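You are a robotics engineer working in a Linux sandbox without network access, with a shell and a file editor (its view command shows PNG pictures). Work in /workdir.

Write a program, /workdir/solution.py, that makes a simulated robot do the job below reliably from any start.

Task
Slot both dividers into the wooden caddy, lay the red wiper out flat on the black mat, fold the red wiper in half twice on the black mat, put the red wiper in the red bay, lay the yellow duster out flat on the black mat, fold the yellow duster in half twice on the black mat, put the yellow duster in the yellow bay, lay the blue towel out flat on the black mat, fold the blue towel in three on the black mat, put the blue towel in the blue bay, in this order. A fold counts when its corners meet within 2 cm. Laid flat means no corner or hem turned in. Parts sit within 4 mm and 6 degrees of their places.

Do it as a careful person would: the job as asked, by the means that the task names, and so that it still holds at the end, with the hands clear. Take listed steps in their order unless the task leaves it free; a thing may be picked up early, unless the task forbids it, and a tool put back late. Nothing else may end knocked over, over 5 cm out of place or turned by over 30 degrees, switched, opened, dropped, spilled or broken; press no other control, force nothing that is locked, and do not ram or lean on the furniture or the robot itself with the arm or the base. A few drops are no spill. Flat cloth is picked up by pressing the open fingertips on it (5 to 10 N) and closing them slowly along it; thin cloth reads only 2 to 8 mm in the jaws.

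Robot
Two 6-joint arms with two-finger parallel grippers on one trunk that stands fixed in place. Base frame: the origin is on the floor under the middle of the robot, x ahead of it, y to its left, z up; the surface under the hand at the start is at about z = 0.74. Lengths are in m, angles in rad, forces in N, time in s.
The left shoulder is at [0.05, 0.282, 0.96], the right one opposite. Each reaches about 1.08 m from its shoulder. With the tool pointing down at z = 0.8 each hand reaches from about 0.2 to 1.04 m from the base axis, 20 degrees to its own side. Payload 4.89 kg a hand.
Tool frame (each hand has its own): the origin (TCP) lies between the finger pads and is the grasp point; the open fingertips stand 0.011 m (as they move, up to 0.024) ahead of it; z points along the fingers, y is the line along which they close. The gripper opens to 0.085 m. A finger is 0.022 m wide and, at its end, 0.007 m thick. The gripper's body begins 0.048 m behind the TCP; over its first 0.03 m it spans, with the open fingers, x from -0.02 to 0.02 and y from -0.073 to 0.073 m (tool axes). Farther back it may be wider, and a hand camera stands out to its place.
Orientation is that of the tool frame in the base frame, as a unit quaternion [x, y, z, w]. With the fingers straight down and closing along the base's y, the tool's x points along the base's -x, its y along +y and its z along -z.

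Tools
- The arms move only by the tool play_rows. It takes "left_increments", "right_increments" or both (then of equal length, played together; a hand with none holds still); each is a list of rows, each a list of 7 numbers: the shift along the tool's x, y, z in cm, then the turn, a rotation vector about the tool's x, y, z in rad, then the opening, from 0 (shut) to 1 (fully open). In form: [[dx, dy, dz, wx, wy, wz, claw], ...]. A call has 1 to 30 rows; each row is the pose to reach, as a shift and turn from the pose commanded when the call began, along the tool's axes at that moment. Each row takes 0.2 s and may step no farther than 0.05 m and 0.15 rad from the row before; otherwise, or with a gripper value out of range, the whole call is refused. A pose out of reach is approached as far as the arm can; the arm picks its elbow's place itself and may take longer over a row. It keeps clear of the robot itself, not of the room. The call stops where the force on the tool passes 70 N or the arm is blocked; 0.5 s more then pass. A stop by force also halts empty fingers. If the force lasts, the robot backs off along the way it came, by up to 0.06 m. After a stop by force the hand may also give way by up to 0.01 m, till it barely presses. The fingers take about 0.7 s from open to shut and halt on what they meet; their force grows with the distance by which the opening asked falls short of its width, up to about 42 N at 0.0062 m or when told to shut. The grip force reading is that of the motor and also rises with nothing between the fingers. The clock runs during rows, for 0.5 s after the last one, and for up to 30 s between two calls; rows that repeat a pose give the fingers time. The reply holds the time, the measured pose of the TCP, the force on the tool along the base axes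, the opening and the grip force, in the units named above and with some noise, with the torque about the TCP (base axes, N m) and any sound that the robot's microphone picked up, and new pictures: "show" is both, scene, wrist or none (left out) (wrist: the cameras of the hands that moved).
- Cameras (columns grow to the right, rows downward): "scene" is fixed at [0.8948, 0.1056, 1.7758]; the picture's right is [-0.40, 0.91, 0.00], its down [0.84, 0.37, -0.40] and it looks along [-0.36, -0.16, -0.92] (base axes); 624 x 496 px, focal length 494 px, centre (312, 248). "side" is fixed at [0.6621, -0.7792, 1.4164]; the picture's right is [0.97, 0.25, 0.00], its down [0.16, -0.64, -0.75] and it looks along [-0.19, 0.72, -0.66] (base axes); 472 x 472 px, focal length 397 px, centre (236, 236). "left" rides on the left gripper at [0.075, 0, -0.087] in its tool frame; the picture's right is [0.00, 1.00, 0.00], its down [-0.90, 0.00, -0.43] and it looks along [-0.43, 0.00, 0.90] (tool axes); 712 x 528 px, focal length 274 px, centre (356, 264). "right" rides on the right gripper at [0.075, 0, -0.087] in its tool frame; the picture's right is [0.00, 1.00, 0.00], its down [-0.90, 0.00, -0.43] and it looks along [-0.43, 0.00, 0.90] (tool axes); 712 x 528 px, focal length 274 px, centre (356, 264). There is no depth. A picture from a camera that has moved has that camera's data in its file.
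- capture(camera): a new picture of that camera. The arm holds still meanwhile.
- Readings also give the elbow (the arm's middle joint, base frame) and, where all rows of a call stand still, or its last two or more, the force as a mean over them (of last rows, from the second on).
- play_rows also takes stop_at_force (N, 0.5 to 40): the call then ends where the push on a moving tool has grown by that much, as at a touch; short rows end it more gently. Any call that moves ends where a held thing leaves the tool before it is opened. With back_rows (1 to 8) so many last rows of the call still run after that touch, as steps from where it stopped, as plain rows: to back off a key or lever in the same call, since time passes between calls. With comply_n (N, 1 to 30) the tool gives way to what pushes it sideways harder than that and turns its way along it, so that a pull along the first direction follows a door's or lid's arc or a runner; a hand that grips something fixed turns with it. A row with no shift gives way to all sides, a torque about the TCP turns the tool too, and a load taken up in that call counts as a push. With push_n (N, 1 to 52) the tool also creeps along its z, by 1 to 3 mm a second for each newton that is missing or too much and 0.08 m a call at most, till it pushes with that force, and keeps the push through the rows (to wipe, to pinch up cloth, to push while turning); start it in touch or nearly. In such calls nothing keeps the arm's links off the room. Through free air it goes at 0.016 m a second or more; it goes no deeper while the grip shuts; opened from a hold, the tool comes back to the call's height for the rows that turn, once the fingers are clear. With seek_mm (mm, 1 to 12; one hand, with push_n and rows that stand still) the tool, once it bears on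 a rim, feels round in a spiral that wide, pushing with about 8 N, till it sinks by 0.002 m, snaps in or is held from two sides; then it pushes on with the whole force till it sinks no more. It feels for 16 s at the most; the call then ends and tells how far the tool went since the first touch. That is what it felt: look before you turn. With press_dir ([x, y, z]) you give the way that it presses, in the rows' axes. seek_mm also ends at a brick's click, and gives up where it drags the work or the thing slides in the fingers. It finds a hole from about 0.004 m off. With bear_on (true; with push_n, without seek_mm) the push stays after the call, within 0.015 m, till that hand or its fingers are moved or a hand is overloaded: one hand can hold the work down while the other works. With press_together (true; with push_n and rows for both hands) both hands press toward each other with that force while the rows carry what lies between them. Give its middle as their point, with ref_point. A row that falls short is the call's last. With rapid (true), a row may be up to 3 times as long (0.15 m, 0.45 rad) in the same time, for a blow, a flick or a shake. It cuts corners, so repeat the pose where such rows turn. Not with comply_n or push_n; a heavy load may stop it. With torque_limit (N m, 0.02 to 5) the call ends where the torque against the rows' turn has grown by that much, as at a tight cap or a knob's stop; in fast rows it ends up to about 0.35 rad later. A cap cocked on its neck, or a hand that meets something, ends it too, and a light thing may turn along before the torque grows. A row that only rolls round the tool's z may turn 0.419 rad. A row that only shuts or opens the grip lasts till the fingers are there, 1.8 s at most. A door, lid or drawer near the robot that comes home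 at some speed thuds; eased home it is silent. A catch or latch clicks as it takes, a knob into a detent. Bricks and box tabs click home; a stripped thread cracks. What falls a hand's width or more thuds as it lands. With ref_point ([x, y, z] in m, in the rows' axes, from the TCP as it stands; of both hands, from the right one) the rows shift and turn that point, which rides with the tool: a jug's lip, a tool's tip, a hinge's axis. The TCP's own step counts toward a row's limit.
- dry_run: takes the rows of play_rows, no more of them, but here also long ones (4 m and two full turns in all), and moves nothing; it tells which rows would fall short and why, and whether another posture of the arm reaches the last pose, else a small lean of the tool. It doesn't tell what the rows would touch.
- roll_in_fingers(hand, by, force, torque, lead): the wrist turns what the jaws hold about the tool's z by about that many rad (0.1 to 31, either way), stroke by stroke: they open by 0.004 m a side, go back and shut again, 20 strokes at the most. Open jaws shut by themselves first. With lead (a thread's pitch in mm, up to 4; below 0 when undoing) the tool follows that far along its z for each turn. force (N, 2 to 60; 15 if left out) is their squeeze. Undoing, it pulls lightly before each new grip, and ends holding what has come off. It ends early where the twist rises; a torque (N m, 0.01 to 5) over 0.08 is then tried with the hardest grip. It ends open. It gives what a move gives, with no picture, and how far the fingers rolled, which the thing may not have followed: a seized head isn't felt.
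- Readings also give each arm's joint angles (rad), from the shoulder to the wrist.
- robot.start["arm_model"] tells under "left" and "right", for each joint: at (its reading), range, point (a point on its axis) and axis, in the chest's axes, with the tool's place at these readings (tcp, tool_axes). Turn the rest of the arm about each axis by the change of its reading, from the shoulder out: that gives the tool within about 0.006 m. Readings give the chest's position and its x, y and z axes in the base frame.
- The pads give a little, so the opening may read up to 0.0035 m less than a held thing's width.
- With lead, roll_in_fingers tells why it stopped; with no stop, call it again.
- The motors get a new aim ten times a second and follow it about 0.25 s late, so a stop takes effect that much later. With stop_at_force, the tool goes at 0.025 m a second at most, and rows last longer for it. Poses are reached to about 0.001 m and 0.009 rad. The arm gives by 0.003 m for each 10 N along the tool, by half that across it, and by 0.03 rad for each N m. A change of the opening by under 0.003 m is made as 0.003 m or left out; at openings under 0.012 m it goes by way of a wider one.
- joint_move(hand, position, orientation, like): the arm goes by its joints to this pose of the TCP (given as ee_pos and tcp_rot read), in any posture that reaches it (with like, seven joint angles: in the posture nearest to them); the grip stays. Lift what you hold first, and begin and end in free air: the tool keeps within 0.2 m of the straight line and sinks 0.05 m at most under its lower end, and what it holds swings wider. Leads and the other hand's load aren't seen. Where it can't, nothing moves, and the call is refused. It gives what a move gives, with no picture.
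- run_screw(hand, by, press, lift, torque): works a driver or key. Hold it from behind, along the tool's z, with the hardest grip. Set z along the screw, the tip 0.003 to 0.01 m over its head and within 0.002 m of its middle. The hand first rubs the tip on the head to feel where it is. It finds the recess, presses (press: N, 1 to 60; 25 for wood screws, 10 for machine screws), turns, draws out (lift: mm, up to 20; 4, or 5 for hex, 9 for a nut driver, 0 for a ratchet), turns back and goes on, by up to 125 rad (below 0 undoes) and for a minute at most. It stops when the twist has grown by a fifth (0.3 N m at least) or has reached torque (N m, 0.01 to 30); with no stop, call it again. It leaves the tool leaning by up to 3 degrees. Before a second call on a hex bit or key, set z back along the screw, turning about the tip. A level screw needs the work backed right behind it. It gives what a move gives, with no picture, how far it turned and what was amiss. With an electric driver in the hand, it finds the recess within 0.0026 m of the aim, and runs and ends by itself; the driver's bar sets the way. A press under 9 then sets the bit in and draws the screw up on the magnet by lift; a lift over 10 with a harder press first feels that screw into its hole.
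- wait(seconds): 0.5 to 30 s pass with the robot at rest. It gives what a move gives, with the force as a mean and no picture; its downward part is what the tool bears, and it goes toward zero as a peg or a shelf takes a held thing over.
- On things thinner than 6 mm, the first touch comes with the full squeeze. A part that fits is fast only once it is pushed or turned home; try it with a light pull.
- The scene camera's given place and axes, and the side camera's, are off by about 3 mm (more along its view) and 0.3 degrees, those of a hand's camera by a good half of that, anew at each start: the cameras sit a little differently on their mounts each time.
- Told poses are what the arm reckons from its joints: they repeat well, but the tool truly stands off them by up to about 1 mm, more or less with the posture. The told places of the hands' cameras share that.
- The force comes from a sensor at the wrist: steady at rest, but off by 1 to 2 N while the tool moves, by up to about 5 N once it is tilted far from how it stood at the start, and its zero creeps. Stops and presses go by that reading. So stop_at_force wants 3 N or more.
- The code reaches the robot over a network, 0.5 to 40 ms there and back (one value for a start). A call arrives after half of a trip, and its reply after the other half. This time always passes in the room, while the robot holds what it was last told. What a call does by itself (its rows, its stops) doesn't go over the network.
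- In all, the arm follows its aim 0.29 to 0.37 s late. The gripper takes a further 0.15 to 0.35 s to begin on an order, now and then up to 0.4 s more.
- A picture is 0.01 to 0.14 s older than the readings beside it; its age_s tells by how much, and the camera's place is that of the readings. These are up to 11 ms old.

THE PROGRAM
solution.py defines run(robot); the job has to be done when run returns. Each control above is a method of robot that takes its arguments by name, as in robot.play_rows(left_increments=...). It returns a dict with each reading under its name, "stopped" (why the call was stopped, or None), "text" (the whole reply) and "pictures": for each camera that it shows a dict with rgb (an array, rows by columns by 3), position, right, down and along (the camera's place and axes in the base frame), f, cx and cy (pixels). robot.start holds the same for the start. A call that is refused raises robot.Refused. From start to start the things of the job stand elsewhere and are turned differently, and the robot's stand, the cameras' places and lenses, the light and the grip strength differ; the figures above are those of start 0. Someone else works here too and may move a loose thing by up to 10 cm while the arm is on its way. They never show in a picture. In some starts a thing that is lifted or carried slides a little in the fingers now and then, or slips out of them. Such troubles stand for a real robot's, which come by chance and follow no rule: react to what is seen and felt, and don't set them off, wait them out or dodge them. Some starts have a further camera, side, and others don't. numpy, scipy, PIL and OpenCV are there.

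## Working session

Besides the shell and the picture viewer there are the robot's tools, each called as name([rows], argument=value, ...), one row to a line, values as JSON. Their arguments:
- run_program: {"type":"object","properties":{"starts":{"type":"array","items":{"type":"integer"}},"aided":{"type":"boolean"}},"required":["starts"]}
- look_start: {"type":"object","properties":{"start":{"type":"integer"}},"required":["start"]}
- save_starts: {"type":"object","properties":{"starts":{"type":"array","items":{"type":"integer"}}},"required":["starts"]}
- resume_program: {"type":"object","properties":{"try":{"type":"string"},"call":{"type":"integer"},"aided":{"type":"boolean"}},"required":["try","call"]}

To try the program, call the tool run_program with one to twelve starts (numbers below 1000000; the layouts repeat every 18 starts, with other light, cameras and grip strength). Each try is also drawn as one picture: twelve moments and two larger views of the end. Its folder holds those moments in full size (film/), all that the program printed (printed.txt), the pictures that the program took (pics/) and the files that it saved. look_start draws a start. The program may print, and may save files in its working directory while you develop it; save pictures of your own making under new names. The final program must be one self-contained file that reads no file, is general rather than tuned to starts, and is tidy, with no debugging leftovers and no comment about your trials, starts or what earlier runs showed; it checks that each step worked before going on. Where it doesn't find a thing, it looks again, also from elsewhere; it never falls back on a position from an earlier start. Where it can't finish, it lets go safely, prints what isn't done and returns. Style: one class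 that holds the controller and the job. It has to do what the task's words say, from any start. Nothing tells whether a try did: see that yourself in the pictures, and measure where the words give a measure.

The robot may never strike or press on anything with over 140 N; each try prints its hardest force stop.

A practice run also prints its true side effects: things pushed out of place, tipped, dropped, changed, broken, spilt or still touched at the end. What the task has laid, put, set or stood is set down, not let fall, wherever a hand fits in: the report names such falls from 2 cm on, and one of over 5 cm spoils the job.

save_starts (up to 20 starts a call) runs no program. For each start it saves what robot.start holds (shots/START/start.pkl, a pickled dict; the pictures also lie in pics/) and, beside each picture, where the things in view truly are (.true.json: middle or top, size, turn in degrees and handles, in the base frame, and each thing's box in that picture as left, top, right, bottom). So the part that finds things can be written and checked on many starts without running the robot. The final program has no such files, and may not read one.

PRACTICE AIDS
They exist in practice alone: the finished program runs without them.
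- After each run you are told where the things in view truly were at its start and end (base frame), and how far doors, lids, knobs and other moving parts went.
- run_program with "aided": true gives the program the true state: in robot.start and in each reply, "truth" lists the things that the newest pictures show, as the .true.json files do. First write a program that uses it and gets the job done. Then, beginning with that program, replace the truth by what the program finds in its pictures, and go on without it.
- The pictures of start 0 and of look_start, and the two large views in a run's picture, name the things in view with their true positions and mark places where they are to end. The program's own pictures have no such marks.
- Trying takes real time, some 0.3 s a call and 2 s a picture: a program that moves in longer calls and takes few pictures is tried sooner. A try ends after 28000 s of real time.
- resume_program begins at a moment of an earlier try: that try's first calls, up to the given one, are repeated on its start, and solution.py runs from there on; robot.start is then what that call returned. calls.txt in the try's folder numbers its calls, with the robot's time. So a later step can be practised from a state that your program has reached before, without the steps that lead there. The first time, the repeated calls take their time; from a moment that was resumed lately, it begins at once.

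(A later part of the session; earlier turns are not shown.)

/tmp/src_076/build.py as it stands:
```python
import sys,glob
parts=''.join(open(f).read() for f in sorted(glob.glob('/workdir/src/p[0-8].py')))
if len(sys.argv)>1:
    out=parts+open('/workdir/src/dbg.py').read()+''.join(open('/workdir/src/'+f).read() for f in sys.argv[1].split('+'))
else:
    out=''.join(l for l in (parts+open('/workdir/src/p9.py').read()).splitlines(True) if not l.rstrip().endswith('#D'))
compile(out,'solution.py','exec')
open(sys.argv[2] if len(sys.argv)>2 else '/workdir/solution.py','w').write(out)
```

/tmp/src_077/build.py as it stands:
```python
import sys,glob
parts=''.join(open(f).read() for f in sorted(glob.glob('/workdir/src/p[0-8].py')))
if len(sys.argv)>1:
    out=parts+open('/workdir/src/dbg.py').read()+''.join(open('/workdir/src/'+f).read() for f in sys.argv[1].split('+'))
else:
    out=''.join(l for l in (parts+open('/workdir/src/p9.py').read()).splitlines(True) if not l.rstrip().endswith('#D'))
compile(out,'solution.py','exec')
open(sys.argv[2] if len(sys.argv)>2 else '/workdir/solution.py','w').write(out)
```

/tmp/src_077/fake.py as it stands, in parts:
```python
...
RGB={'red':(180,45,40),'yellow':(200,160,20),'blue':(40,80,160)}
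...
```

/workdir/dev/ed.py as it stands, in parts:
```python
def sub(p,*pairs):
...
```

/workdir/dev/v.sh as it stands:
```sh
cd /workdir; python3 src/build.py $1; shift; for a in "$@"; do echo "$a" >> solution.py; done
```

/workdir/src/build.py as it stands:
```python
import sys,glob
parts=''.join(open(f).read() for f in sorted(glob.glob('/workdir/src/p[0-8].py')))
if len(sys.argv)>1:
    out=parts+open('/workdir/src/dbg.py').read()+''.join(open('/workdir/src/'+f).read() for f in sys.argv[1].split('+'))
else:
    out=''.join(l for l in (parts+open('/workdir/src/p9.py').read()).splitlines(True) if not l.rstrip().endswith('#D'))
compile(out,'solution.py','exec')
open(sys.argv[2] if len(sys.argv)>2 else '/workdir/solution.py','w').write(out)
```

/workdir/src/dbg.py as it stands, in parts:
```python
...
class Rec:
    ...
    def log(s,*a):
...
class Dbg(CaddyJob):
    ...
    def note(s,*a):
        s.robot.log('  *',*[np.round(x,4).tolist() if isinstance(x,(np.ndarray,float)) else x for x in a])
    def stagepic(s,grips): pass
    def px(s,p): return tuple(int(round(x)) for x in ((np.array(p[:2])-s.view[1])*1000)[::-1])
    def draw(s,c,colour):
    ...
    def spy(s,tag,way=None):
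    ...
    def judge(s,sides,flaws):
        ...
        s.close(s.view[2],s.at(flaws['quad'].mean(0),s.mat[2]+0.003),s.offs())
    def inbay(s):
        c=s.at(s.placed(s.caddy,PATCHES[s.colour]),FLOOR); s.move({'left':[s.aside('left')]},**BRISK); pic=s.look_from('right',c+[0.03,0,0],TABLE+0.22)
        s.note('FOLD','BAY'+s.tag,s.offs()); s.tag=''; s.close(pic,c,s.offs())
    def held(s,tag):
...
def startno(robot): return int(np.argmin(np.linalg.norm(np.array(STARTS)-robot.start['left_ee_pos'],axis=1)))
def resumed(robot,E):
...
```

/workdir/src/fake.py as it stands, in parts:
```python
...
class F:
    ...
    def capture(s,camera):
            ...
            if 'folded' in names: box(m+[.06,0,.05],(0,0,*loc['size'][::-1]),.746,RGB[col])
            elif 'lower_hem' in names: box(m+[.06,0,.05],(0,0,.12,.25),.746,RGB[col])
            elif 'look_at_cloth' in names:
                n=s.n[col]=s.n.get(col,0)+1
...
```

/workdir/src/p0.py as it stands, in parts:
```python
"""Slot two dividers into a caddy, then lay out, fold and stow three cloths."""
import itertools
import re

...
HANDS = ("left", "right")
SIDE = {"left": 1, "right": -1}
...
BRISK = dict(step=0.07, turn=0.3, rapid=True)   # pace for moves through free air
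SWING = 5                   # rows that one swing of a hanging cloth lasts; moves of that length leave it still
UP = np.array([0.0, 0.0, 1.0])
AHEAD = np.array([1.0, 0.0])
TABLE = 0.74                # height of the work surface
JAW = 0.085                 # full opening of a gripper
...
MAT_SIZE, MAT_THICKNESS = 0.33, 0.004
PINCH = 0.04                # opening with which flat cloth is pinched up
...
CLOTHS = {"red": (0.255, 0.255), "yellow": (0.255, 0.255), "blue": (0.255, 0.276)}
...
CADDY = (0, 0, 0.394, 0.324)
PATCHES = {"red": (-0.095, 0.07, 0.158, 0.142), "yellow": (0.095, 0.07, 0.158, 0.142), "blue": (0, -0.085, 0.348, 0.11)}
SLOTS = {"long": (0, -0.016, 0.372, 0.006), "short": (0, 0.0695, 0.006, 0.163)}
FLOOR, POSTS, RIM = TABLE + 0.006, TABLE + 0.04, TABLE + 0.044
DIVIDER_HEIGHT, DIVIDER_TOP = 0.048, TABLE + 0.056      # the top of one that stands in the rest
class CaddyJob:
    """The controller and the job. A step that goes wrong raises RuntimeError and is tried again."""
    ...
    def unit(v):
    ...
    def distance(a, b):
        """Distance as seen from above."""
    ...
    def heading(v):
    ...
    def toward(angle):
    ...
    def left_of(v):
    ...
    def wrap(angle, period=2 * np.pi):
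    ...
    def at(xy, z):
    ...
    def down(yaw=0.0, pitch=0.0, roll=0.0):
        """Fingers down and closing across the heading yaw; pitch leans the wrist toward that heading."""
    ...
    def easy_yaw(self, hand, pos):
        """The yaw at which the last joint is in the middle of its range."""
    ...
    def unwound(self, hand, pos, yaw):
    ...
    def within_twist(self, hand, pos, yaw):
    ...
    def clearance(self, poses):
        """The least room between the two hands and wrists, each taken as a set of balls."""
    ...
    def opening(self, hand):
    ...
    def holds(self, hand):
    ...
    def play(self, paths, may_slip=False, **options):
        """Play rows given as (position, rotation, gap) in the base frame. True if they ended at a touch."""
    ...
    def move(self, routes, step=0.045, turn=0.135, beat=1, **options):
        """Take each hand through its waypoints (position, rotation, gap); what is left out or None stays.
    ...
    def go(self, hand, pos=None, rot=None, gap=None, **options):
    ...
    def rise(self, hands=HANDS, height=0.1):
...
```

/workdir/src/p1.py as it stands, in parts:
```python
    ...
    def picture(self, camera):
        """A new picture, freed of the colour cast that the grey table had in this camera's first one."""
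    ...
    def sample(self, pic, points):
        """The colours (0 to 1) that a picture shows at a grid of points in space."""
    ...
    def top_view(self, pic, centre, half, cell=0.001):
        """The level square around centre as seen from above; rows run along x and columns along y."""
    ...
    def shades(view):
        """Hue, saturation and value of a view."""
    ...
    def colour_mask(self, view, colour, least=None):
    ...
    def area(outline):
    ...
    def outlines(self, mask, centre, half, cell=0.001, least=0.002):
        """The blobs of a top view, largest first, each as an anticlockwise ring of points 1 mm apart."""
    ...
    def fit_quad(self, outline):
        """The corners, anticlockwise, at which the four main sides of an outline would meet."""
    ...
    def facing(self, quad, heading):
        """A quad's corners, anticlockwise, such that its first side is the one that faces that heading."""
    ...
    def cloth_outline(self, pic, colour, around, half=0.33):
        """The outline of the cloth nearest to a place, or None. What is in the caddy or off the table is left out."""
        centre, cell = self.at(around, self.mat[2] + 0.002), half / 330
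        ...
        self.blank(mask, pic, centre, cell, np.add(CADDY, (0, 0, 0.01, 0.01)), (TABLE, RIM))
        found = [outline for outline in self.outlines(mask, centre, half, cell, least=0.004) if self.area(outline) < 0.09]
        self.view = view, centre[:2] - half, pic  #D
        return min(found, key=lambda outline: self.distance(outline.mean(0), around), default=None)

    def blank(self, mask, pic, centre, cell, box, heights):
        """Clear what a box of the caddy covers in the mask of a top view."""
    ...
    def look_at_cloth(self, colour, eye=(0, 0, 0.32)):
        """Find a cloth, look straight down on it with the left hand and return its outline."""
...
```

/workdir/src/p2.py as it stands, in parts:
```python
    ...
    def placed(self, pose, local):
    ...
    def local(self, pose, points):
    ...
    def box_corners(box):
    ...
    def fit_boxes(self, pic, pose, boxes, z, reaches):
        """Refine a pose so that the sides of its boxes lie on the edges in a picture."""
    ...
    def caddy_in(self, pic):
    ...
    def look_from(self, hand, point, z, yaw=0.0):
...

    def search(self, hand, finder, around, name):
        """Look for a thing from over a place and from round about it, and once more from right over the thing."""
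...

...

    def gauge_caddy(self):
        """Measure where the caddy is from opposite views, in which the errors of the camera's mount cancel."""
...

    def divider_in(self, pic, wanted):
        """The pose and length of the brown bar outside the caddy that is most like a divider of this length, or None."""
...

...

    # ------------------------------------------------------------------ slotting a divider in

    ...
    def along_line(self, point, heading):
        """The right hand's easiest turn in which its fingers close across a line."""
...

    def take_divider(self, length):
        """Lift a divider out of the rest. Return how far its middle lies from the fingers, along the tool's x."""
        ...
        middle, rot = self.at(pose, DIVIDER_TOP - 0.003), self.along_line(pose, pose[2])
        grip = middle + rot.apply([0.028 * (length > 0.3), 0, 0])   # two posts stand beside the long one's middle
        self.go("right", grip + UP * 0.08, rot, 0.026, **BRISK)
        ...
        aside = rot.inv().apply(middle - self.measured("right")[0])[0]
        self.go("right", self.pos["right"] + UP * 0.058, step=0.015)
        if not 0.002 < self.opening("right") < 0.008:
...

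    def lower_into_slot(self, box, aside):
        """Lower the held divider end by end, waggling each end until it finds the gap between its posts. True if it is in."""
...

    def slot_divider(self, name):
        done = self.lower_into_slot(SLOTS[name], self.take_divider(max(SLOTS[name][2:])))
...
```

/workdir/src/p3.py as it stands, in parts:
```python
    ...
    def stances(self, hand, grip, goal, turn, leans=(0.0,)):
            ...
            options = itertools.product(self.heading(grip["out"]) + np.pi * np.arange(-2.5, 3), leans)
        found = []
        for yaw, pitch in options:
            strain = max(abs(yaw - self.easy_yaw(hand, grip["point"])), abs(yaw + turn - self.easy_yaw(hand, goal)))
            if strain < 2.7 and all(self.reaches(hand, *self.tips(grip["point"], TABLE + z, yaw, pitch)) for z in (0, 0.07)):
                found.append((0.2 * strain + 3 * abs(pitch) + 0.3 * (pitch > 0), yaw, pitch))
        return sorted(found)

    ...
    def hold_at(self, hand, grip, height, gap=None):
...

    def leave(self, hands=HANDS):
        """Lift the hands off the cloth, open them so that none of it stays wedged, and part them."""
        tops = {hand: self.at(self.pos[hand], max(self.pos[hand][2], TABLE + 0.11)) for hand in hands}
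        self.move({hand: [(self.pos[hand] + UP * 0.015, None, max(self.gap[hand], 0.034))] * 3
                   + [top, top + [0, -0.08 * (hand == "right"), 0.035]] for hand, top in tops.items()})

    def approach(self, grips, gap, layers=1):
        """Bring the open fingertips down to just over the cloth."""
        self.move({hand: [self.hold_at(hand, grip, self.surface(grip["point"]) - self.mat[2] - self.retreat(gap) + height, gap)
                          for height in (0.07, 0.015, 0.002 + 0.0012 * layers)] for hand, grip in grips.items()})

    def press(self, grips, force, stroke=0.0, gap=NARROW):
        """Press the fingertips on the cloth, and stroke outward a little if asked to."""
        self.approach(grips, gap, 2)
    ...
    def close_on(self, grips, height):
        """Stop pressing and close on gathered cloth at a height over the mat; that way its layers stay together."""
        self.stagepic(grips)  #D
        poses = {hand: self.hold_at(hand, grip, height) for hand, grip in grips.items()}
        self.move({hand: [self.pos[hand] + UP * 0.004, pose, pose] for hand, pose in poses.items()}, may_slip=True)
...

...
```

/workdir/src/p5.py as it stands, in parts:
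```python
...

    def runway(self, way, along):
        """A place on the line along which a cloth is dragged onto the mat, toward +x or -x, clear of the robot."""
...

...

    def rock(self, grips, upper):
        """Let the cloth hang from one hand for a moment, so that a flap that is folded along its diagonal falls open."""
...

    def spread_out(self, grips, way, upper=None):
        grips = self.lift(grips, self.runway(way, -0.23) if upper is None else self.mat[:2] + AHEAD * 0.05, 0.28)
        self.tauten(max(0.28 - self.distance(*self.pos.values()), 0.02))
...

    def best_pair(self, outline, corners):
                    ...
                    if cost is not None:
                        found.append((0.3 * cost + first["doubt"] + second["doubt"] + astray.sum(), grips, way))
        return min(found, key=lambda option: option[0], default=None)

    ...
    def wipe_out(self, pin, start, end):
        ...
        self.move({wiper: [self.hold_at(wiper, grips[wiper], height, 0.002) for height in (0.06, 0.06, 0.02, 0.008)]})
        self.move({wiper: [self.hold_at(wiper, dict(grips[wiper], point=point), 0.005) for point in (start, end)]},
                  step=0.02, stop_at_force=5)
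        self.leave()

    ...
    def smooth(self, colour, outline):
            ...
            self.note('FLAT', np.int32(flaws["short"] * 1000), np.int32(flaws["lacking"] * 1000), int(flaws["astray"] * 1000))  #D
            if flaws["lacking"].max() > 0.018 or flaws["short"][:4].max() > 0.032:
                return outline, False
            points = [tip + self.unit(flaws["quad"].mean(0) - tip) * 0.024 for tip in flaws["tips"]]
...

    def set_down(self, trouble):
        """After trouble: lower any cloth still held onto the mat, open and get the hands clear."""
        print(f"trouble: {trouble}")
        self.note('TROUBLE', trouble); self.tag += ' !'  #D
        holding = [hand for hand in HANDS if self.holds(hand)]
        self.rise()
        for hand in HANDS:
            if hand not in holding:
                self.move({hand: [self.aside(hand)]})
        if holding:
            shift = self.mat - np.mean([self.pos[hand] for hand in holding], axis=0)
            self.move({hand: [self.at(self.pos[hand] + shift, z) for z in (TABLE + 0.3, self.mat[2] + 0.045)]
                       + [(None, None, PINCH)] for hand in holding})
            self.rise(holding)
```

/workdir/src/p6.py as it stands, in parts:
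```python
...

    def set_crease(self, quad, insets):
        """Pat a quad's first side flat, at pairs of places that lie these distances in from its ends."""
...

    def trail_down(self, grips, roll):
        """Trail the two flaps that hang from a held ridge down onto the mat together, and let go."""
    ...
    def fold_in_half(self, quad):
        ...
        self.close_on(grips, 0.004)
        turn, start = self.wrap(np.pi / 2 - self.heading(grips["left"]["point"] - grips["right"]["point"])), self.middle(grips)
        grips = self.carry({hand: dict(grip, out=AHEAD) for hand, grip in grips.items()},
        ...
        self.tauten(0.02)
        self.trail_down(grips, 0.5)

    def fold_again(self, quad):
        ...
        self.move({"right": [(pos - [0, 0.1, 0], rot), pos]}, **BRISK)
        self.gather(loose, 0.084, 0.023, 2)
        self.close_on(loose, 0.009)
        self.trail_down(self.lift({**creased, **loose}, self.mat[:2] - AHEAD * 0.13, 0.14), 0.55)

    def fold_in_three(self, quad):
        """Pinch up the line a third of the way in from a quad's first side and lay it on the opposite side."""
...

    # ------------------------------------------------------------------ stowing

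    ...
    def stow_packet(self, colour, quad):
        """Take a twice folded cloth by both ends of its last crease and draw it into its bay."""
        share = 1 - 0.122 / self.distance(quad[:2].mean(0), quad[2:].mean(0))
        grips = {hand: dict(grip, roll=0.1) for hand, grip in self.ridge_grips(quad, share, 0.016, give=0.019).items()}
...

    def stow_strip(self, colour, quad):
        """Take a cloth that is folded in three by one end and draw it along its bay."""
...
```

View /workdir/dev/m.png

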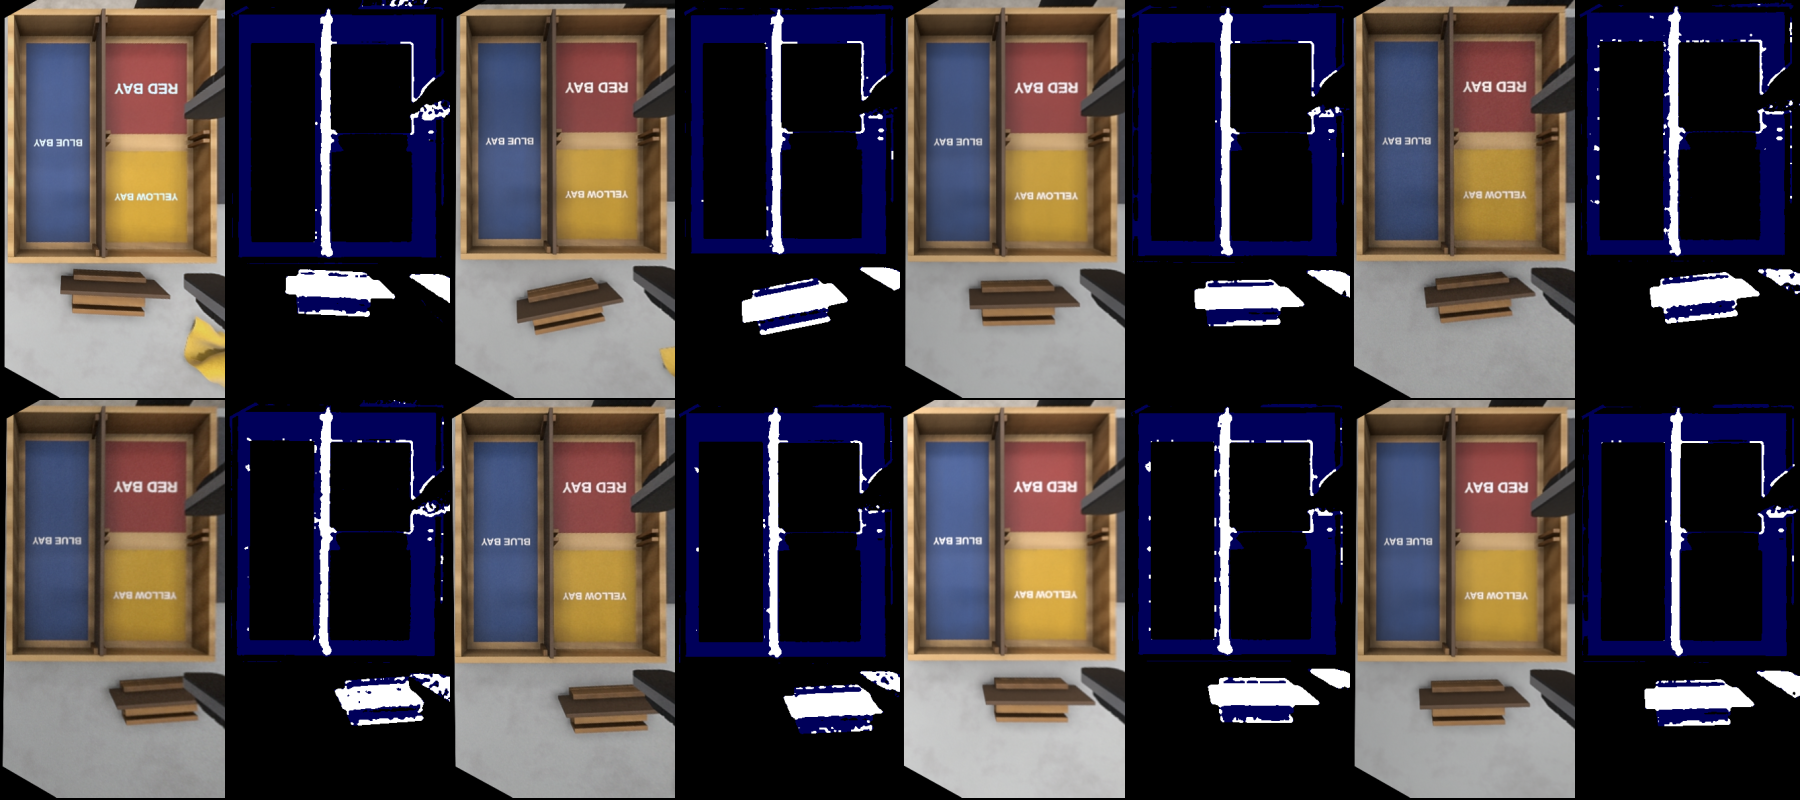

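```bash
cd /workdir; cp -r src /tmp/src_bak1; cat > /tmp/e.py <<'EOF'
import sys; sys.path.insert(0,'/workdir/dev')
from ed import sub
sub('p2.py',
('    def search(self','    def gauge_caddy'),'''    def search(self, hand, finder, places, name):
        """Look for a thing from over some places and from round about them, and once more from right over the thing."""
        for shift, place in itertools.product(((0, 0), (0.12, 0), (0, -0.12), (0, 0.12), (-0.08, 0)), places):
            pose = finder(self.look_from(hand, place[:2] + np.array(shift), TABLE + 0.33))
            if pose is not None and self.distance(pose, self.pos[hand]) > 0.04:
                pose = finder(self.look_from(hand, pose, TABLE + 0.33))
            if pose is not None:
                return pose
        raise RuntimeError(f"the {name} is not in sight")

    def find_mat(self):
        self.move({"right": [(np.array([0.45, -0.4, TABLE + 0.3]), self.down(), JAW)]}, **BRISK)
        self.mat = self.at(self.search("left", self.mat_in, [(0.45, 0.05)], "black mat"), TABLE + MAT_THICKNESS)

    def find_caddy(self):
        self.move({hand: [self.aside(hand)] for hand in HANDS}, **BRISK)
        self.caddy = self.search("right", self.caddy_in, [self.pos["right"] if self.caddy is None else self.caddy], "caddy")

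''',
('    def divider_in(self','    # ------------------------------------------------------------------ slotting'),'''    def dark_wood(self, view):
        hue, saturation, _ = self.shades(view)
        return np.uint8((np.abs(hue - 21) < 9) & (np.abs(saturation - 0.35) < 0.17))

    @staticmethod
    def wider_than(mask, cells):
        disc = cv2.getStructuringElement(cv2.MORPH_ELLIPSE, (cells, cells))
        return cv2.morphologyEx(cv2.medianBlur(mask, 5), cv2.MORPH_OPEN, disc)

    def divider_in(self, pic, name):
        """The pose and length of the brown bar that is most like this divider, or None."""
        centre, wanted = self.at(pic["position"], DIVIDER_TOP), max(SLOTS[name][2:])
        view = self.top_view(pic, centre, 0.36)
        hue, saturation, value = self.shades(view)
        light = np.percentile(value[(saturation < 0.25) & (value > 0)], 80)
        mask = np.uint8((np.abs(hue - 23) < 14) & (saturation > 0.17) & (value < 0.95 * light))
        self.blank(mask, pic, centre, 0.001, np.add(CADDY, (0, 0, 0.012, 0.012)), (TABLE, RIM))
        mask = self.wider_than(mask | self.dark_wood(view), 3)
        if name == "short":
            self.blank(mask, pic, centre, 0.001, np.add(SLOTS["long"], (0, 0, 0.02, 0.006)), (FLOOR, DIVIDER_TOP))
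        self.mask = mask  #D
        found = []
        for outline in self.outlines(mask, centre, 0.36, least=0.0006):
            points = outline[::2]
            ends = points[list(divmod(np.linalg.norm(points[:, None] - points, axis=2).argmax(), len(points)))]
            length = self.distance(*ends)
            first, last = (outline[np.linalg.norm(outline - end, axis=1) < 0.012].mean(0) for end in ends)
            pose = np.r_[(first + last) / 2, self.heading(last - first), length]
            if 0.7 < length / wanted < 1.15 and np.ptp(self.local(pose, outline)[:, 1]) < 0.1:
                found.append(pose)
        return min(found, key=lambda pose: abs(pose[3] - wanted) + 0.3 * self.distance(pose, centre),
                   default=self.fallen_in(pic, name))

    def fallen_in(self, pic, name):
        """The pose and the height of this divider if it shows its broad side, or None. Its size tells the height."""
        eye, centre = pic["position"], self.at(pic["position"], DIVIDER_TOP)
        for outline in self.outlines(self.wider_than(self.dark_wood(self.top_view(pic, centre, 0.36)), 27), centre, 0.36):
            middle, size, angle = cv2.minAreaRect(np.float32(outline * 1000))
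            scale = max(size) / 1000 / max(SLOTS[name][2:])
            if 0.72 < scale < 1.12 and min(size) < 62:
                place = eye + (self.at(np.array(middle) / 1000, DIVIDER_TOP) - eye) / scale
                return np.r_[place[:2], np.radians(angle + 90 * (size[1] > size[0])), place[2]]
        return None

    def gauge_divider(self, name):
        """Where a divider is, as the mean of two opposite views that agree, and whether it has fallen over."""
        length, places = max(SLOTS[name][2:]), (self.placed(self.caddy, (0.28, 0)), self.caddy, self.mat)
        pose = self.search("right", lambda pic: self.divider_in(pic, name), places, f"{name} divider")
        yaw, before = self.easy_yaw("right", pose) + self.wrap(pose[2] + np.pi / 2 - self.easy_yaw("right", pose), np.pi), None
        for _ in range(5):
            view = self.within_twist("right", pose, self.unwound("right", pose, yaw))
            pic = self.look_from("right", pose[:2] + 0.075 * self.toward(view), DIVIDER_TOP + 0.13, view)
            pose, fallen = self.divider_in(pic, name), self.fallen_in(pic, name)
            self.note('DIV', pose, fallen)  #D
            if fallen is not None:
                return fallen, True
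            if pose is None:
                break
            if abs(pose[3] / length - 1.06) < 0.13:
                length = length if abs(pose[3] - length) < 0.04 * length + 0.004 else pose[3]
                pose = self.fit_boxes(pic, pose[:3], [(0, 0, length, 0.006)], DIVIDER_TOP, (0.004, 0.003, 0.0025))
                self.note('DIV', pose)  #D
                if before is not None and self.distance(pose, before) < 0.008:
                    return np.r_[(pose[:2] + before[:2]) / 2, pose[2]], False
                before, yaw = pose, yaw + np.pi
        raise RuntimeError(f"the {name} divider cannot be made out")

''',
('    def take_divider(self','        grip = middle'),'''    def take_divider(self, pose, length):
        """Lift a divider that stands upright. Return how far its middle lies from the fingers, along the tool's x."""
        top = self.mat[2] + DIVIDER_HEIGHT if self.on_mat(pose[:2]) else DIVIDER_TOP
        middle, rot = self.at(pose, top - 0.003), self.along_line(pose, pose[2])
''',
'''self.go("right", self.pos["right"] + UP * 0.058, step=0.015)''','''self.go("right", self.at(self.pos["right"], DIVIDER_TOP + 0.055), step=0.015)''',
('    def slot_divider(self',None),'''    def raise_fallen(self, pose):
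        """Take a divider that lies flat by its long edges, and pass it to the left hand so that it hangs upright."""
        rot = self.along_line(pose, pose[2])
        grip = self.at(pose, pose[3] + 0.003) + rot.apply([0.028, 0, 0])
        self.move({"right": [(self.at(grip, TABLE + 0.15), rot, 0.064), grip + UP * 0.04]})
        if self.go("right", grip, stop_at_force=4):
            self.go("right", self.pos["right"] + UP * 0.0045)
        depth = np.clip(self.pos["right"][2] - pose[3] + 0.003, 0.006, 0.018)
        self.move({"right": [(None, None, 0.0)] * 2 + [self.at(grip, TABLE + 0.15)]}, step=0.02)
        if abs(self.opening("right") - DIVIDER_HEIGHT) > 0.006:
            raise RuntimeError("the fallen divider is not in the hand")
        meeting = self.at(self.mat[:2] + AHEAD * 0.1, TABLE + 0.15)
        leans = {hand: Rotation.from_rotvec([-SIDE[hand] * np.pi / 4, 0, 0]) * self.down() for hand in HANDS}
        edge = meeting - leans["left"].apply([0.028, 0, DIVIDER_HEIGHT / 2 - 0.003])
        self.move({"right": [(meeting + leans["right"].apply([0.028, 0, -depth]), leans["right"])],
                   "left": [(edge - leans["left"].apply(UP * 0.12), leans["left"], 0.04), edge, edge, (None, None, 0.0), None]})
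        if not self.holds("left"):
            self.go("left", edge - leans["left"].apply(UP * 0.12), gap=0.04)
            raise RuntimeError("the left hand missed the divider")
        self.move({"right": [(None, None, 0.07)] * 3 + [self.pos["right"] - leans["right"].apply(UP * 0.1), self.aside("right")]})

    def stand_on_mat(self, hand):
        """Set the held divider down across the mat, where it levels out and can be taken afresh."""
        self.rise([hand], 0.15)
        self.move({hand: [(self.at(self.mat, TABLE + 0.15), self.down(np.pi / 4)), self.mat + UP * 0.075]})
        self.go(hand, self.mat + UP * 0.015, stop_at_force=6)
        self.open_off(hand)

    def open_off(self, hand):
        """Open clear of a divider and rise from it."""
        self.move({hand: [(None, None, min(self.opening(hand) + 0.02, JAW))] * 4 + [self.pos[hand] + UP * 0.07]})

    def stands_in(self, box):
        """Whether a divider shows all along a slot."""
        pic = self.look_from("right", self.placed(self.caddy, (0, box[1] - 0.075)), TABLE + 0.33, self.caddy[2] - np.pi / 2)
        pose, along = self.caddy_in(pic), np.array(box[2:]) * (np.array(box[2:]) == max(box[2:]))
        if pose is None:
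            return False
        grid = box[:2] + np.linspace(-0.46, 0.46, 80)[:, None, None] * along + np.linspace(-0.002, 0.002, 5)[:, None] * self.unit(along[::-1])
        seen = self.dark_wood(self.sample(pic, np.dstack([self.placed(pose, grid), np.full((80, 5), FLOOR + DIVIDER_HEIGHT)])))
        self.note('RES', seen.reshape(4, -1).mean(1))  #D
        return seen.reshape(4, -1).mean(1).min() > 0.4

    def slot_divider(self, name):
        box = SLOTS[name]
        for _ in range(8):
            try:
                self.find_caddy()
                self.gauge_caddy()
                pose, fallen = self.gauge_divider(name)
                if fallen:
                    self.raise_fallen(pose)
                    self.stand_on_mat("left")
                    continue
                astray = np.all(np.abs(self.local(self.caddy, pose)) < np.array(CADDY[2:]) / 2)
                aside = self.take_divider(pose, max(box[2:]))
                if astray or not self.lower_into_slot(box, aside):
                    raise RuntimeError(f"the {name} divider does not go in as it is held")
                self.open_off("right")
                if self.stands_in(box):
                    return
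            except RuntimeError as trouble:
                print(f"trouble: {trouble}")
                self.note('TROUBLE', trouble)  #D
                for hand in sorted(HANDS, key=self.holds):
                    (self.stand_on_mat if self.holds(hand) else self.open_off)(hand)
                    self.move({hand: [self.pos[hand] + UP * 0.05, self.aside(hand)]})
        raise RuntimeError(f"the {name} divider does not go in")
''')
sub('p3.py',
('    def leave(self','    def approach('),'''    def leave(self, hands=HANDS):
        """Open the hands, lift them off the cloth and part them. Taut cloth clings to them, so they first draw together."""
        room = self.clearance({hand: (self.pos[hand], self.rot[hand]) for hand in HANDS})
        closer = self.unit((self.pos["right"] - self.pos["left"])[:2]) * np.clip(room / 2, 0.003, 0.008) * (len(hands) - 1)
        routes = {}
        for hand in hands:
            slack = self.pos[hand] + self.at(SIDE[hand] * closer, 0.018)
            top = self.at(slack, max(slack[2], TABLE + 0.11))
            routes[hand] = [self.pos[hand] + UP * 0.01, *[(slack, None, max(self.gap[hand], 0.034))] * 3,
                            top, top + [0, -0.08 * (hand == "right"), 0.035]]
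        self.move(routes)

''',
'''        self.stagepic(grips)  #D
        poses''','''        poses''','''        self.stagepic(grips)  #D
''','')
sub('p1.py',
'''        found = [outline for outline in self.outlines(mask, centre, half, cell, least=0.004) if self.area(outline) < 0.09]
''','''        found = []
        for outline in self.outlines(mask, centre, half, cell, least=0.004):
            boxy = self.area(outline) > 0.85 * np.prod(cv2.minAreaRect(np.float32(outline))[1])
            if self.area(outline) < 0.09 and not (boxy and self.distance(outline.mean(0), self.mat) > 0.36):
                found.append(outline)
''',
'''What is in the caddy or off the table is left out."""''','''The caddy, trays and what is off the table are left out."""''')
sub('p5.py',
('    def runway(self','    def rock('),'''    def runway(self, way, along=None):
        """A place on the line along which a cloth is dragged onto the mat, toward +x or -x; by default its start."""
        along = (-0.23 if way > 0 else -0.29) if along is None else along
        return np.array([max(self.mat[0] + way * along, 0.21), min(self.mat[1] + 0.008, 0.16)])

    def drag_down(self, grips, way):
        """Drag the cloth that hangs between both hands over the mat's edge, which turns out a tucked hem, and let go."""
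        start = self.runway(way)
        self.carry(grips, [(start, 0, height) for height in (0.29, 0.25)], beat=SWING)
        path = [(start + AHEAD * way * 0.08, 0, 0.205), (self.runway(way, 0.055 + 0.025 * way), 0, 0.028)]
        self.carry(grips, path + [(self.runway(way, 0.11), 0, height) for height in (0.009, 0.004)], step=0.035)
        self.release(grips)

''',
'self.runway(way, -0.23) if upper','self.runway(way) if upper',
'''first["doubt"] + second["doubt"] + astray.sum(), grips''','''first["doubt"] + second["doubt"] + astray.sum() + 0.15 * way, grips''',
'''        self.move({wiper: [self.hold_at(wiper, dict(grips[wiper], point=point), 0.005) for point in (start, end)]},
                  step=0.02, stop_at_force=5)
''','''        if self.move({wiper: [self.hold_at(wiper, dict(grips[wiper], point=point), 0.005) for point in (start, end)]},
                     step=0.02, stop_at_force=4):
            self.go(wiper, self.pos[wiper] + self.at(self.unit(start - end) * 0.015, 0.01))
''',
'''            if flaws["lacking"].max() > 0.018 or flaws["short"][:4].max() > 0.032:
''','''            tucked = count > 1 and flaws["short"][:4].max() > 0.022
            if tucked or flaws["lacking"].max() > 0.018 or flaws["short"][:4].max() > 0.034:
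''',
('    def set_down(self',None),'''    def set_down(self, trouble):
        """After trouble: lower any cloth still held onto the mat, open and get the hands clear."""
        print(f"trouble: {trouble}")
        self.note('TROUBLE', trouble); self.tag += ' !'  #D
        holding = [hand for hand in HANDS if self.holds(hand) and self.opening(hand) < 0.012]
        if not holding:
            return self.leave()
        for hand in set(HANDS) - set(holding):
            self.go(hand, gap=max(self.opening(hand) + 0.015, PINCH))
            self.rise(HANDS, 0.15)
            self.move({hand: [self.pos[hand] + [0, SIDE[hand] * 0.08, 0.03], self.aside(hand)]})
        self.rise(holding, 0.3)
        shift = self.mat - np.mean([self.pos[hand] for hand in holding], axis=0)
        self.move({hand: [self.at(self.pos[hand] + shift + [ahead, 0, 0], self.mat[2] + height)
                          for ahead, height in ((-0.04, 0.3), (0.08, 0.04), (0.08, 0.04))] + [(None, None, PINCH)] * 3
                   for hand in holding}, may_slip=True)
        return self.leave(holding)
''')
sub('p6.py',
('    def set_crease(self','    def trail_down'),'',
'''        self.gather(loose, 0.084, 0.023, 2)
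        self.close_on(loose, 0.009)''','''        self.gather(loose, *self.V[:2], 2)
        self.close_on(loose, self.V[2])''',
('    def fold_in_three(self','    # ------------------------------------------------------------------ stowing'),'''    def hem_ahead(self, colour, hand, grip):
        """How far the cloth on the mat reaches out ahead of a hand."""
        ticks = np.arange(-0.02, 0.1, 0.001)
        grid = grip["point"] + ticks[:, None, None] * grip["out"] + np.linspace(-0.03, 0.03, 61)[:, None] * self.left_of(grip["out"])
        mask = self.colour_mask(self.sample(self.picture(hand), np.dstack([grid, np.full(grid.shape[:2], self.mat[2] + 0.002)])), colour)
        return ticks[mask.sum(1) > 4].max(initial=0)

    def fold_in_three(self, colour, quad):
        """Pinch up the line a third of the way in from a quad's first side and lay it on the opposite hem."""
        grips = self.pinch_ridge(quad, 1 / 3)
        start, end = self.middle(grips), quad[2:].mean(0)
        way = self.unit(end - start)
        path = [(0.063 * (1 - np.cos(angle)), 0.008 + 0.06 * np.sin(angle), 0.18 * angle) for angle in (0.8, 1.2, 1.6, 2, 2.3, 2.3, 2.3)]
        grips = self.trail(grips, start, way, path, step=0.02)
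        hem = {hand: grip["point"] + way * self.hem_ahead(colour, hand, grip) for hand, grip in grips.items()}
        self.note('FOLD', *[int((hem[h] - grips[h]["point"]) @ way * 1000) for h in HANDS])  #D
        turn = self.wrap(self.heading(hem["left"] - hem["right"]) - self.heading(grips["left"]["point"] - grips["right"]["point"]))
        goal = (hem["left"] + hem["right"]) / 2 - way * 0.016
        self.let_go(self.carry(grips, [(goal - way * 0.003, turn, 0.025, 0.5), (goal, turn, 0.007, 0.55)], step=0.015))

    def let_go(self, grips, topple=True):
        """Open a little and draw the fingers off: ahead, so that the held crease topples, or along themselves."""
        self.spy('down')  #D
        routes = {}
        for hand, grip in grips.items():
            opened = self.pos[hand] + UP * 0.002
            away = self.at(grip["out"] * 0.035, 0.012) if topple else -self.rot[hand].apply(UP * 0.035)
            routes[hand] = [(None, None, 0.017), opened, opened, opened, opened + away, opened + away + UP * 0.02]
        self.move(routes, step=0.02)
        self.leave(grips)

    def folded(self, colour, size, slack):
        """The quad of a folded cloth, its first side facing ahead, if its layers lie on each other within the slack."""
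        outline = self.look_at_cloth(colour, (0.11, 0, 0.19))
        flaws = self.survey(colour, outline)
        sides = np.linalg.norm(flaws["quad"] - np.roll(flaws["quad"], -1, 0), axis=1)
        self.judge(sides, flaws)  #D
        excess = sides - np.tile(size, 2)
        if max(excess.max(), -0.7 * excess.min(), flaws["astray"]) > slack or not self.on_mat(outline):
            raise RuntimeError(f"the corners of the {colour} cloth do not meet")
        return flaws["quad"]

''',
('    def trail_down(self','        turn, start ='),'''    def trail_down(self, grips):
        """Trail the two flaps that hang from a held ridge down onto the mat together."""
        self.spy('air')  #D
        path = ((-0.13, 0.125), (-0.08, 0.092), (-0.03, 0.06), (0.015, 0.028), (0.065, 0.01), (0.09, 0.005))
        return self.trail(grips, self.mat[:2], AHEAD, [(*point, 0.53) for point in path])

    def pinch_ridge(self, quad, share):
        """Pinch up a flat cloth at both ends of the line that lies a share of the way in from its first side."""
        grips = self.ridge_grips(quad, share, 0.014)
        self.stage(grips)
        self.gather(grips, 0.056, 0.018, 1)
        self.close_on(grips, 0.005)
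        return grips

    def fold_in_half(self, quad):
        """Hang a cloth from its middle line, which runs like the quad's first side, and lay it down."""
        grips = self.pinch_ridge(quad, 0.5)
''',
'self.trail_down(grips, 0.5)','self.let_go(self.trail_down(grips))',
'self.trail_down(self.lift({**creased, **loose}, self.mat[:2] - AHEAD * 0.13, 0.14), 0.55)','self.let_go(self.trail_down(self.lift({**creased, **loose}, self.mat[:2] - AHEAD * 0.13, 0.14)), topple=False)',
('        share = 1 - 0.122','    def stow_strip'),'''        share = 1 - 0.116 / self.distance(quad[:2].mean(0), quad[2:].mean(0))
        grips = {hand: dict(grip, roll=0.6) for hand, grip in self.ridge_grips(quad, share, 0.016).items()}
        self.stage(grips)
        self.move({hand: [self.hold_at(hand, dict(grip, point=grip["point"] + grip["out"] * ahead), height, gap)
                          for ahead, height, gap in ((0.04, 0.06, 0.03), (0.012, 0.02, 0.03), *[(0.002, 0.001, 0.03)] * 4,
                                                     *[(0, 0.002, 0.018)] * 3)] for hand, grip in grips.items()})
        self.close_on(grips, 0.005)
        path = ((0.025, 0.11, 0.5), (0.075, 0.06, 0.5), (0.12, 0.02, 0.45), (0.14, 0.008, 0.4))
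        self.let_go(self.draw_into_bay(grips, colour, 0.112, path), topple=False)

''')
open('/workdir/src/p8.py','w').write('''
    def lies_in_bay(self, colour):
        """Whether a cloth covers the label of its bay, and the outline of what lies of it elsewhere on the caddy."""
        bay = PATCHES[colour]
        centre = self.at(self.placed(self.caddy, bay), FLOOR)
        self.move({"left": [self.aside("left")]}, **BRISK)
        pic = self.look_from("right", self.placed(self.caddy, (bay[0], bay[1] - 0.06)), TABLE + 0.3, self.caddy[2] - np.pi / 2)
        self.inbay(pic, centre)  #D
        covered = np.mean(self.shades(self.top_view(pic, centre, 0.025))[1] < 0.22) < 0.01
        mask = np.uint8(self.colour_mask(self.top_view(pic, centre, 0.36), colour, 0.55))
        self.blank(mask, pic, centre, 0.001, np.add(bay, (0, 0, 0.026, 0.026)), (FLOOR, RIM))
        for outline in self.outlines(self.wider_than(mask, 7), centre, 0.36, least=0.0002):
            if np.all(np.abs(self.local(self.caddy, outline)) < np.array(CADDY[2:]) / 2 + 0.025, axis=1).any():
                return covered, outline
        return covered, None

    def fetch_back(self, colour):
        """Lift a cloth out of the caddy, if it lies in it or on it. True if it is then in the right hand."""
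        covered, stray = self.lies_in_bay(colour)
        if not covered and stray is None:
            return False
        near = np.array(PATCHES[colour][:2]) if stray is None else self.local(self.caddy, stray.mean(0))
        places = [np.clip(near, *self.box_corners(np.subtract(bay, (0, 0, 0.06, 0.06)))[::2])
                  for bay in ([PATCHES[colour]] if covered else PATCHES.values())]
        point = self.placed(self.caddy, min(places, key=lambda place: self.distance(place, near)))
        grips = {"right": dict(point=point, out=np.zeros(2), yaw=self.caddy[2], pitch=0.0)}
        self.stage(grips)
        self.go("right", *self.hold_at("right", grips["right"], 0.07, PINCH))
        self.go("right", *self.hold_at("right", grips["right"], 0.004, PINCH), stop_at_force=4)
        self.play({"right": [(self.pos["right"], self.rot["right"], gap) for gap in [PINCH] * 4 + [0.0] * 2]}, True, push_n=6)
        return self.lifts(grips)

    # ------------------------------------------------------------------ the job

    def fold(self, colour, outline, slack):
        """Fold a cloth that lies flat, and return the quad that it then covers."""
        (width, length), quad = CLOTHS[colour], self.fit_quad(outline)
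        if colour == "blue":
            across_x = np.linalg.norm(np.diff(self.facing(quad, np.pi), axis=0), axis=1) @ [1, -2, 1] > 0
            self.fold_in_three(colour, self.facing(quad, np.pi if across_x else -np.pi / 2))
            return self.folded(colour, (length, width / 3)[::1 if across_x else -1], 1.4 * slack)
        self.fold_in_half(self.facing(quad, 0))
        self.fold_again(self.facing(self.folded(colour, (width, width / 2), 1.1 * slack), np.pi / 2))
        return self.folded(colour, (width / 2, width / 2), slack)

    def put_away(self, colour):
        """Lay a cloth out flat, fold it and put it in its bay. If a step fails, begin again on the mat."""
        for slack in (0.007, 0.007, 0.008, 0.008, 0.009, 0.01, 0.012, 0.015):
            stowing = False
            try:
                outline = self.lay_flat(colour)
                self.note('RES', 'flat', int(self.robot.clock))  #D
                quad, stowing = self.fold(colour, outline, slack), True
                self.find_caddy()
                (self.stow_strip if colour == "blue" else self.stow_packet)(colour, quad)
                covered, stray = self.lies_in_bay(colour)
                if covered and stray is None:
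                    return
                raise RuntimeError(f"the {colour} cloth does not lie in its bay")
            except RuntimeError as trouble:
                self.set_down(trouble)
                if stowing and self.fetch_back(colour):
                    self.set_down(f"the {colour} cloth goes back to the mat")
        raise RuntimeError(f"the {colour} cloth could not be folded and stowed")
''')
open('/workdir/src/p9.py','w').write('''
    def work(self):
        """Do the steps in their order, and tell what is left undone."""
        steps = [(f"slot in the {name} divider", self.slot_divider, name) for name in SLOTS]
        steps += [(f"lay out, fold and stow the {colour} cloth", self.put_away, colour) for colour in CLOTHS]
        undone = []
        for title, step, which in steps:
            try:
                if self.caddy is None:
                    self.find_mat()
                    self.find_caddy()
                step(which)
                self.note('RES', 'done', which, int(self.robot.clock))  #D
            except (RuntimeError, self.robot.Refused) as trouble:
                undone.append(f"{title} ({trouble})")
                self.note('TROUBLE', 'UNDONE', trouble)  #D
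                with contextlib.suppress(RuntimeError, self.robot.Refused):
                    self.set_down(trouble)
        with contextlib.suppress(RuntimeError, self.robot.Refused):
            self.rise(HANDS, 0.25)
        print("not done: " + "; ".join(undone) if undone else "all done")


def run(robot):
    CaddyJob(robot).work()
''')
sub('p0.py','import itertools\n','import contextlib\nimport itertools\n')
sub('build.py',"p[0-8].py","p[0-9].py","(parts+open('/workdir/src/p9.py').read())","parts")
sub('dbg.py',('    def inbay(s):',"        s.note('FOLD','BAY'"),'    def inbay(s,pic,c):\n',"    def stagepic(s,grips): pass\n","    V=(.056,.02,.008)\n")
EOF
python3 /tmp/e.py
cat > src/x101.py <<'EOF'
def run(robot):
    r,s=resumed(robot,Dbg); r.cap=200
    try:
        s.open_off('right'); s.slot_divider('long'); s.note('RES','done')
    except TimeUp: pass
    except Exception: r.log(traceback.format_exc())
EOF
cat > src/e102.py <<'EOF'
class E(Dbg):
    def lay_flat(s,colour):
        s.colour=colour; o=Dbg.lay_flat(s,colour); s.robot.cap=min(max(s.robot.cap,s.robot.clock+130),CAP+120); return o
SET=lambda s,k:0
def run(robot):
    k=startno(robot); r=Rec(robot); s=E(r); r.cap=CAP; SET(s,k)
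    try:
        s.find_mat(); s.find_caddy()
        for name in SLOTS if DIV(k) else (): s.slot_divider(name); s.note('RES',name,int(r.clock))
        for colour in ORDER(k): s.put_away(colour); s.note('RES','stowed',int(r.clock))
    except TimeUp: pass
    except Exception: r.log(traceback.format_exc())
EOF
python3 - <<'EOF'
import sys; sys.path.insert(0,'/workdir/dev')
from ed import sub
sub('fake.py',"            elif 'lower_hem' in names: box(m+[.06,0,.05],(0,0,.12,.25),.746,RGB[col])\n","            elif 'hem_ahead' in names: box(m+[.05,0,.05],(0,0,.12,.27),.746,RGB[col])\n            elif 'stands_in' in names: box(s.cad,loc['box'],.794,(105,75,55))\n")
EOF
sh dev/v.sh e102.py CAP=1330 "DIV=lambda k:1" "ORDER=lambda k:list(NAMES)"; time python3 src/fake.py 0 7 8 17
```

```text
0 645 S; Sh247; W; F; W; s4:8; W; F; s4:10; s4:13; S; Sh247; W; F; W; s5:13; s5:19; s3:10 {'reach left release/rise', 'reach left drag_down/release'}
7 615 S; Sh247; W; F; W; s1:10; s5:12; s0:14; W; F; S; Sh248; W; F; W; s5:12 set()
8 626 S; Sh247; W; F; W; s5:9; s0:13; s2:11; W; F; s4:8; s5:13; S; Sh248; W; F; W {'reach left let_go/leave'}
17 619 S; Sh247; W; F; W; s4:26; s5:9; W; F; S; Sh248; W; F; W; s3:9; s5:10 {'reach left drag_down/release'}
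real	0m44.664s
user	0m44.948s
sys	0m1.539s
```

```bash
cd /workdir; sh dev/v.sh x101.py
```

```text
(no output)
```

resume_program(try="030_start3", call=30, aided=true)

```text
start 3: the program ran to its end; ended at 200 s after 94 calls; force stops 0; side effects: none; picture: runs/101_start3/film.png
truly, at the start (base frame, m): long divider middle [0.759, -0.328, 0.772], turned -72.0 degrees; short divider middle [0.721, -0.34, 0.772], turned -72.0 degrees; red wiper middle [0.678, 0.01, 0.754], its own corners [[0.61, 0.095, 0.741], [0.616, 0.013, 0.741], [0.701, -0.025, 0.741], [0.677, 0.074, 0.745]], 30% lying open; black mat top [0.412, 0.025, 0.744], turned -90.0 degrees; red bay top [0.372, -0.255, 0.746], turned -90.0 degrees; yellow duster middle [0.821, 0.035, 0.753], its own corners [[0.815, 0.149, 0.743], [0.803, 0.058, 0.74], [0.768, -0.093, 0.741], [0.904, 0.06, 0.741]], 32% lying open; yellow bay top [0.562, -0.255, 0.746], turned -90.0 degrees; blue towel middle [0.629, 0.283, 0.758], its own corners [[0.653, 0.384, 0.741], [0.683, 0.272, 0.741], [0.654, 0.191, 0.741], [0.504, 0.235, 0.741]], 33% lying open; blue bay top [0.467, -0.41, 0.746], turned -90.0 degrees; wooden caddy middle [0.467, -0.325, 0.762], turned -90.0 degrees; divider rest middle [0.74, -0.334, 0.752], turned -72.0 degrees; red scrap tray middle [0.627, 0.465, 0.756], turned -90.0 degrees
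truly, at the end (base frame, m): long divider middle [0.392, 0.003, 0.768], turned 45.0 degrees; short divider middle [0.721, -0.34, 0.772], turned -72.0 degrees; red wiper middle [0.678, 0.01, 0.754], its own corners [[0.61, 0.095, 0.741], [0.616, 0.013, 0.741], [0.701, -0.025, 0.741], [0.677, 0.074, 0.745]], 30% lying open; black mat top [0.412, 0.025, 0.744], turned -90.0 degrees; red bay top [0.372, -0.255, 0.746], turned -90.0 degrees; yellow duster middle [0.821, 0.035, 0.753], its own corners [[0.815, 0.149, 0.743], [0.803, 0.058, 0.74], [0.768, -0.093, 0.741], [0.904, 0.06, 0.741]], 32% lying open; yellow bay top [0.562, -0.255, 0.746], turned -90.0 degrees; blue towel middle [0.629, 0.283, 0.758], its own corners [[0.653, 0.384, 0.741], [0.683, 0.272, 0.741], [0.654, 0.191, 0.741], [0.504, 0.235, 0.741]], 33% lying open; blue bay top [0.467, -0.41, 0.746], turned -90.0 degrees; wooden caddy middle [0.467, -0.325, 0.762], turned -90.0 degrees; red scrap tray middle [0.627, 0.465, 0.756], turned -90.0 degrees; blue impeller middle [0.577, 0.59, 0.758], turned -78.0 degrees; cracked impeller middle [0.687, 0.59, 0.758], turned -90.0 degrees; divider rest middle [0.74, -0.334, 0.752], turned -72.0 degrees
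trouble: something slipped out of the fingers
```

```bash
cd /workdir; grep -vE "capture|CADDY|rapid" runs/101*/log.txt | cut -c1-190 | head -40
```

```text
#3 44.7  | R [0.4838,-0.335,0.9213] F[0.4,1.1,0.0] o19.9
  * DIV [0.62, -0.36, 2.5743, 0.3487] [0.6115, -0.3744, 2.5612, 0.7806]
#23 72.4  | R [0.5878,-0.3591,0.8244] F[0.4,1.2,1.3] o64.4
#24 74.7 {'stop_at_force': 4} | R [0.5877,-0.3593,0.7841] F[0.7,0.7,0.9] o64.4
#25 77.1  | R [0.5878,-0.3591,0.86] F[0.8,1.4,-0.1] o0.0 STOP stopped in row 7 (right hand): the held thing left the tool; the commanded pose is now the measured one
  * TROUBLE something slipped out of the fingers
#26 79.0  | L [0.4416,0.4047,1.0838] F[-0.1,1.1,-0.5] o85.1
#27 80.7  | L [0.4415,0.4042,1.0143] F[0.1,0.4,1.1] o85.1
#28 83.1  | R [0.5875,-0.359,0.9297] F[0.2,1.1,0.3] o19.9
#29 85.2  | R [0.4421,-0.3553,1.0144] F[0.6,0.8,1.0] o85.1
  * DIV [0.6217, -0.3577, 2.5555, 0.3496] [0.6129, -0.3729, 2.5417, 0.7812]
#53 118.7  | R [0.5895,-0.3567,0.8243] F[0.6,1.5,0.9] o64.4
#54 121.0 {'stop_at_force': 4} | R [0.5895,-0.3568,0.7846] F[0.1,0.2,0.7] o64.4
#55 123.9  | R [0.5892,-0.3568,0.8901] F[0.0,1.6,-0.8] o47.9
#56 128.9  | L [0.5392,0.0393,0.9043] F[2.2,2.7,1.6] o5.9 | R [0.4837,0.0203,0.8954] F[-1.4,1.0,2.8] o47.6
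#57 132.6  | R [0.4416,-0.3548,1.0146] F[-0.4,1.4,0.7] o84.7
#58 133.5  | L [0.5389,0.0391,0.9047] F[0.7,1.9,2.0] o5.9
#59 137.0  | L [0.411,0.0248,0.8188] F[0.8,0.5,0.6] o5.9
#60 139.2 {'stop_at_force': 6} | L [0.4112,0.0246,0.7876] F[1.0,0.5,1.0] o5.9 STOP stopped in row 2 (left hand): the force on the tool changed by as much as was asked; the commanded pose now
#61 141.5  | L [0.4107,0.025,0.8571] F[0.7,0.0,-0.5] o25.9
  * DIV [0.3564, 0.0118, 0.6951, 0.3096] [0.3578, 0.0113, 0.7854, 0.7511]
#83 172.6  | R [0.34,-0.008,0.7945] F[0.3,0.9,0.4] o64.0
#84 174.9 {'stop_at_force': 4} | R [0.3403,-0.0078,0.7618] F[0.4,1.1,1.6] o64.0 STOP stopped in row 1 (right hand): the force on the tool changed by as much as was asked; the commanded pose 
#85 175.8  | R [0.3395,-0.0082,0.7665] F[0.4,0.8,0.4] o64.0
#86 178.8  | R [0.3372,-0.0088,0.8896] F[-0.2,0.9,-1.2] o47.9
#87 184.1  | L [0.5402,0.0393,0.9054] F[0.3,4.5,1.3] o5.9 | R [0.4832,0.0114,0.9036] F[0.3,-0.3,3.2] o47.9
#88 188.0  | R [0.4402,-0.355,1.0138] F[-0.4,1.1,0.5] o85.1
#89 188.9  | L [0.5401,0.0388,0.9053] F[0.6,2.2,1.2] o5.9
#90 192.3  | L [0.4131,0.0242,0.8195] F[0.3,0.4,0.1] o5.9
#91 194.6 {'stop_at_force': 6} | L [0.4127,0.0237,0.789] F[0.1,0.1,0.9] o5.9 STOP stopped in row 2 (left hand): the force on the tool changed by as much as was asked; the commanded pose now 
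#92 196.9  | L [0.4129,0.0239,0.8589] F[0.2,0.5,-0.1] o25.9
```

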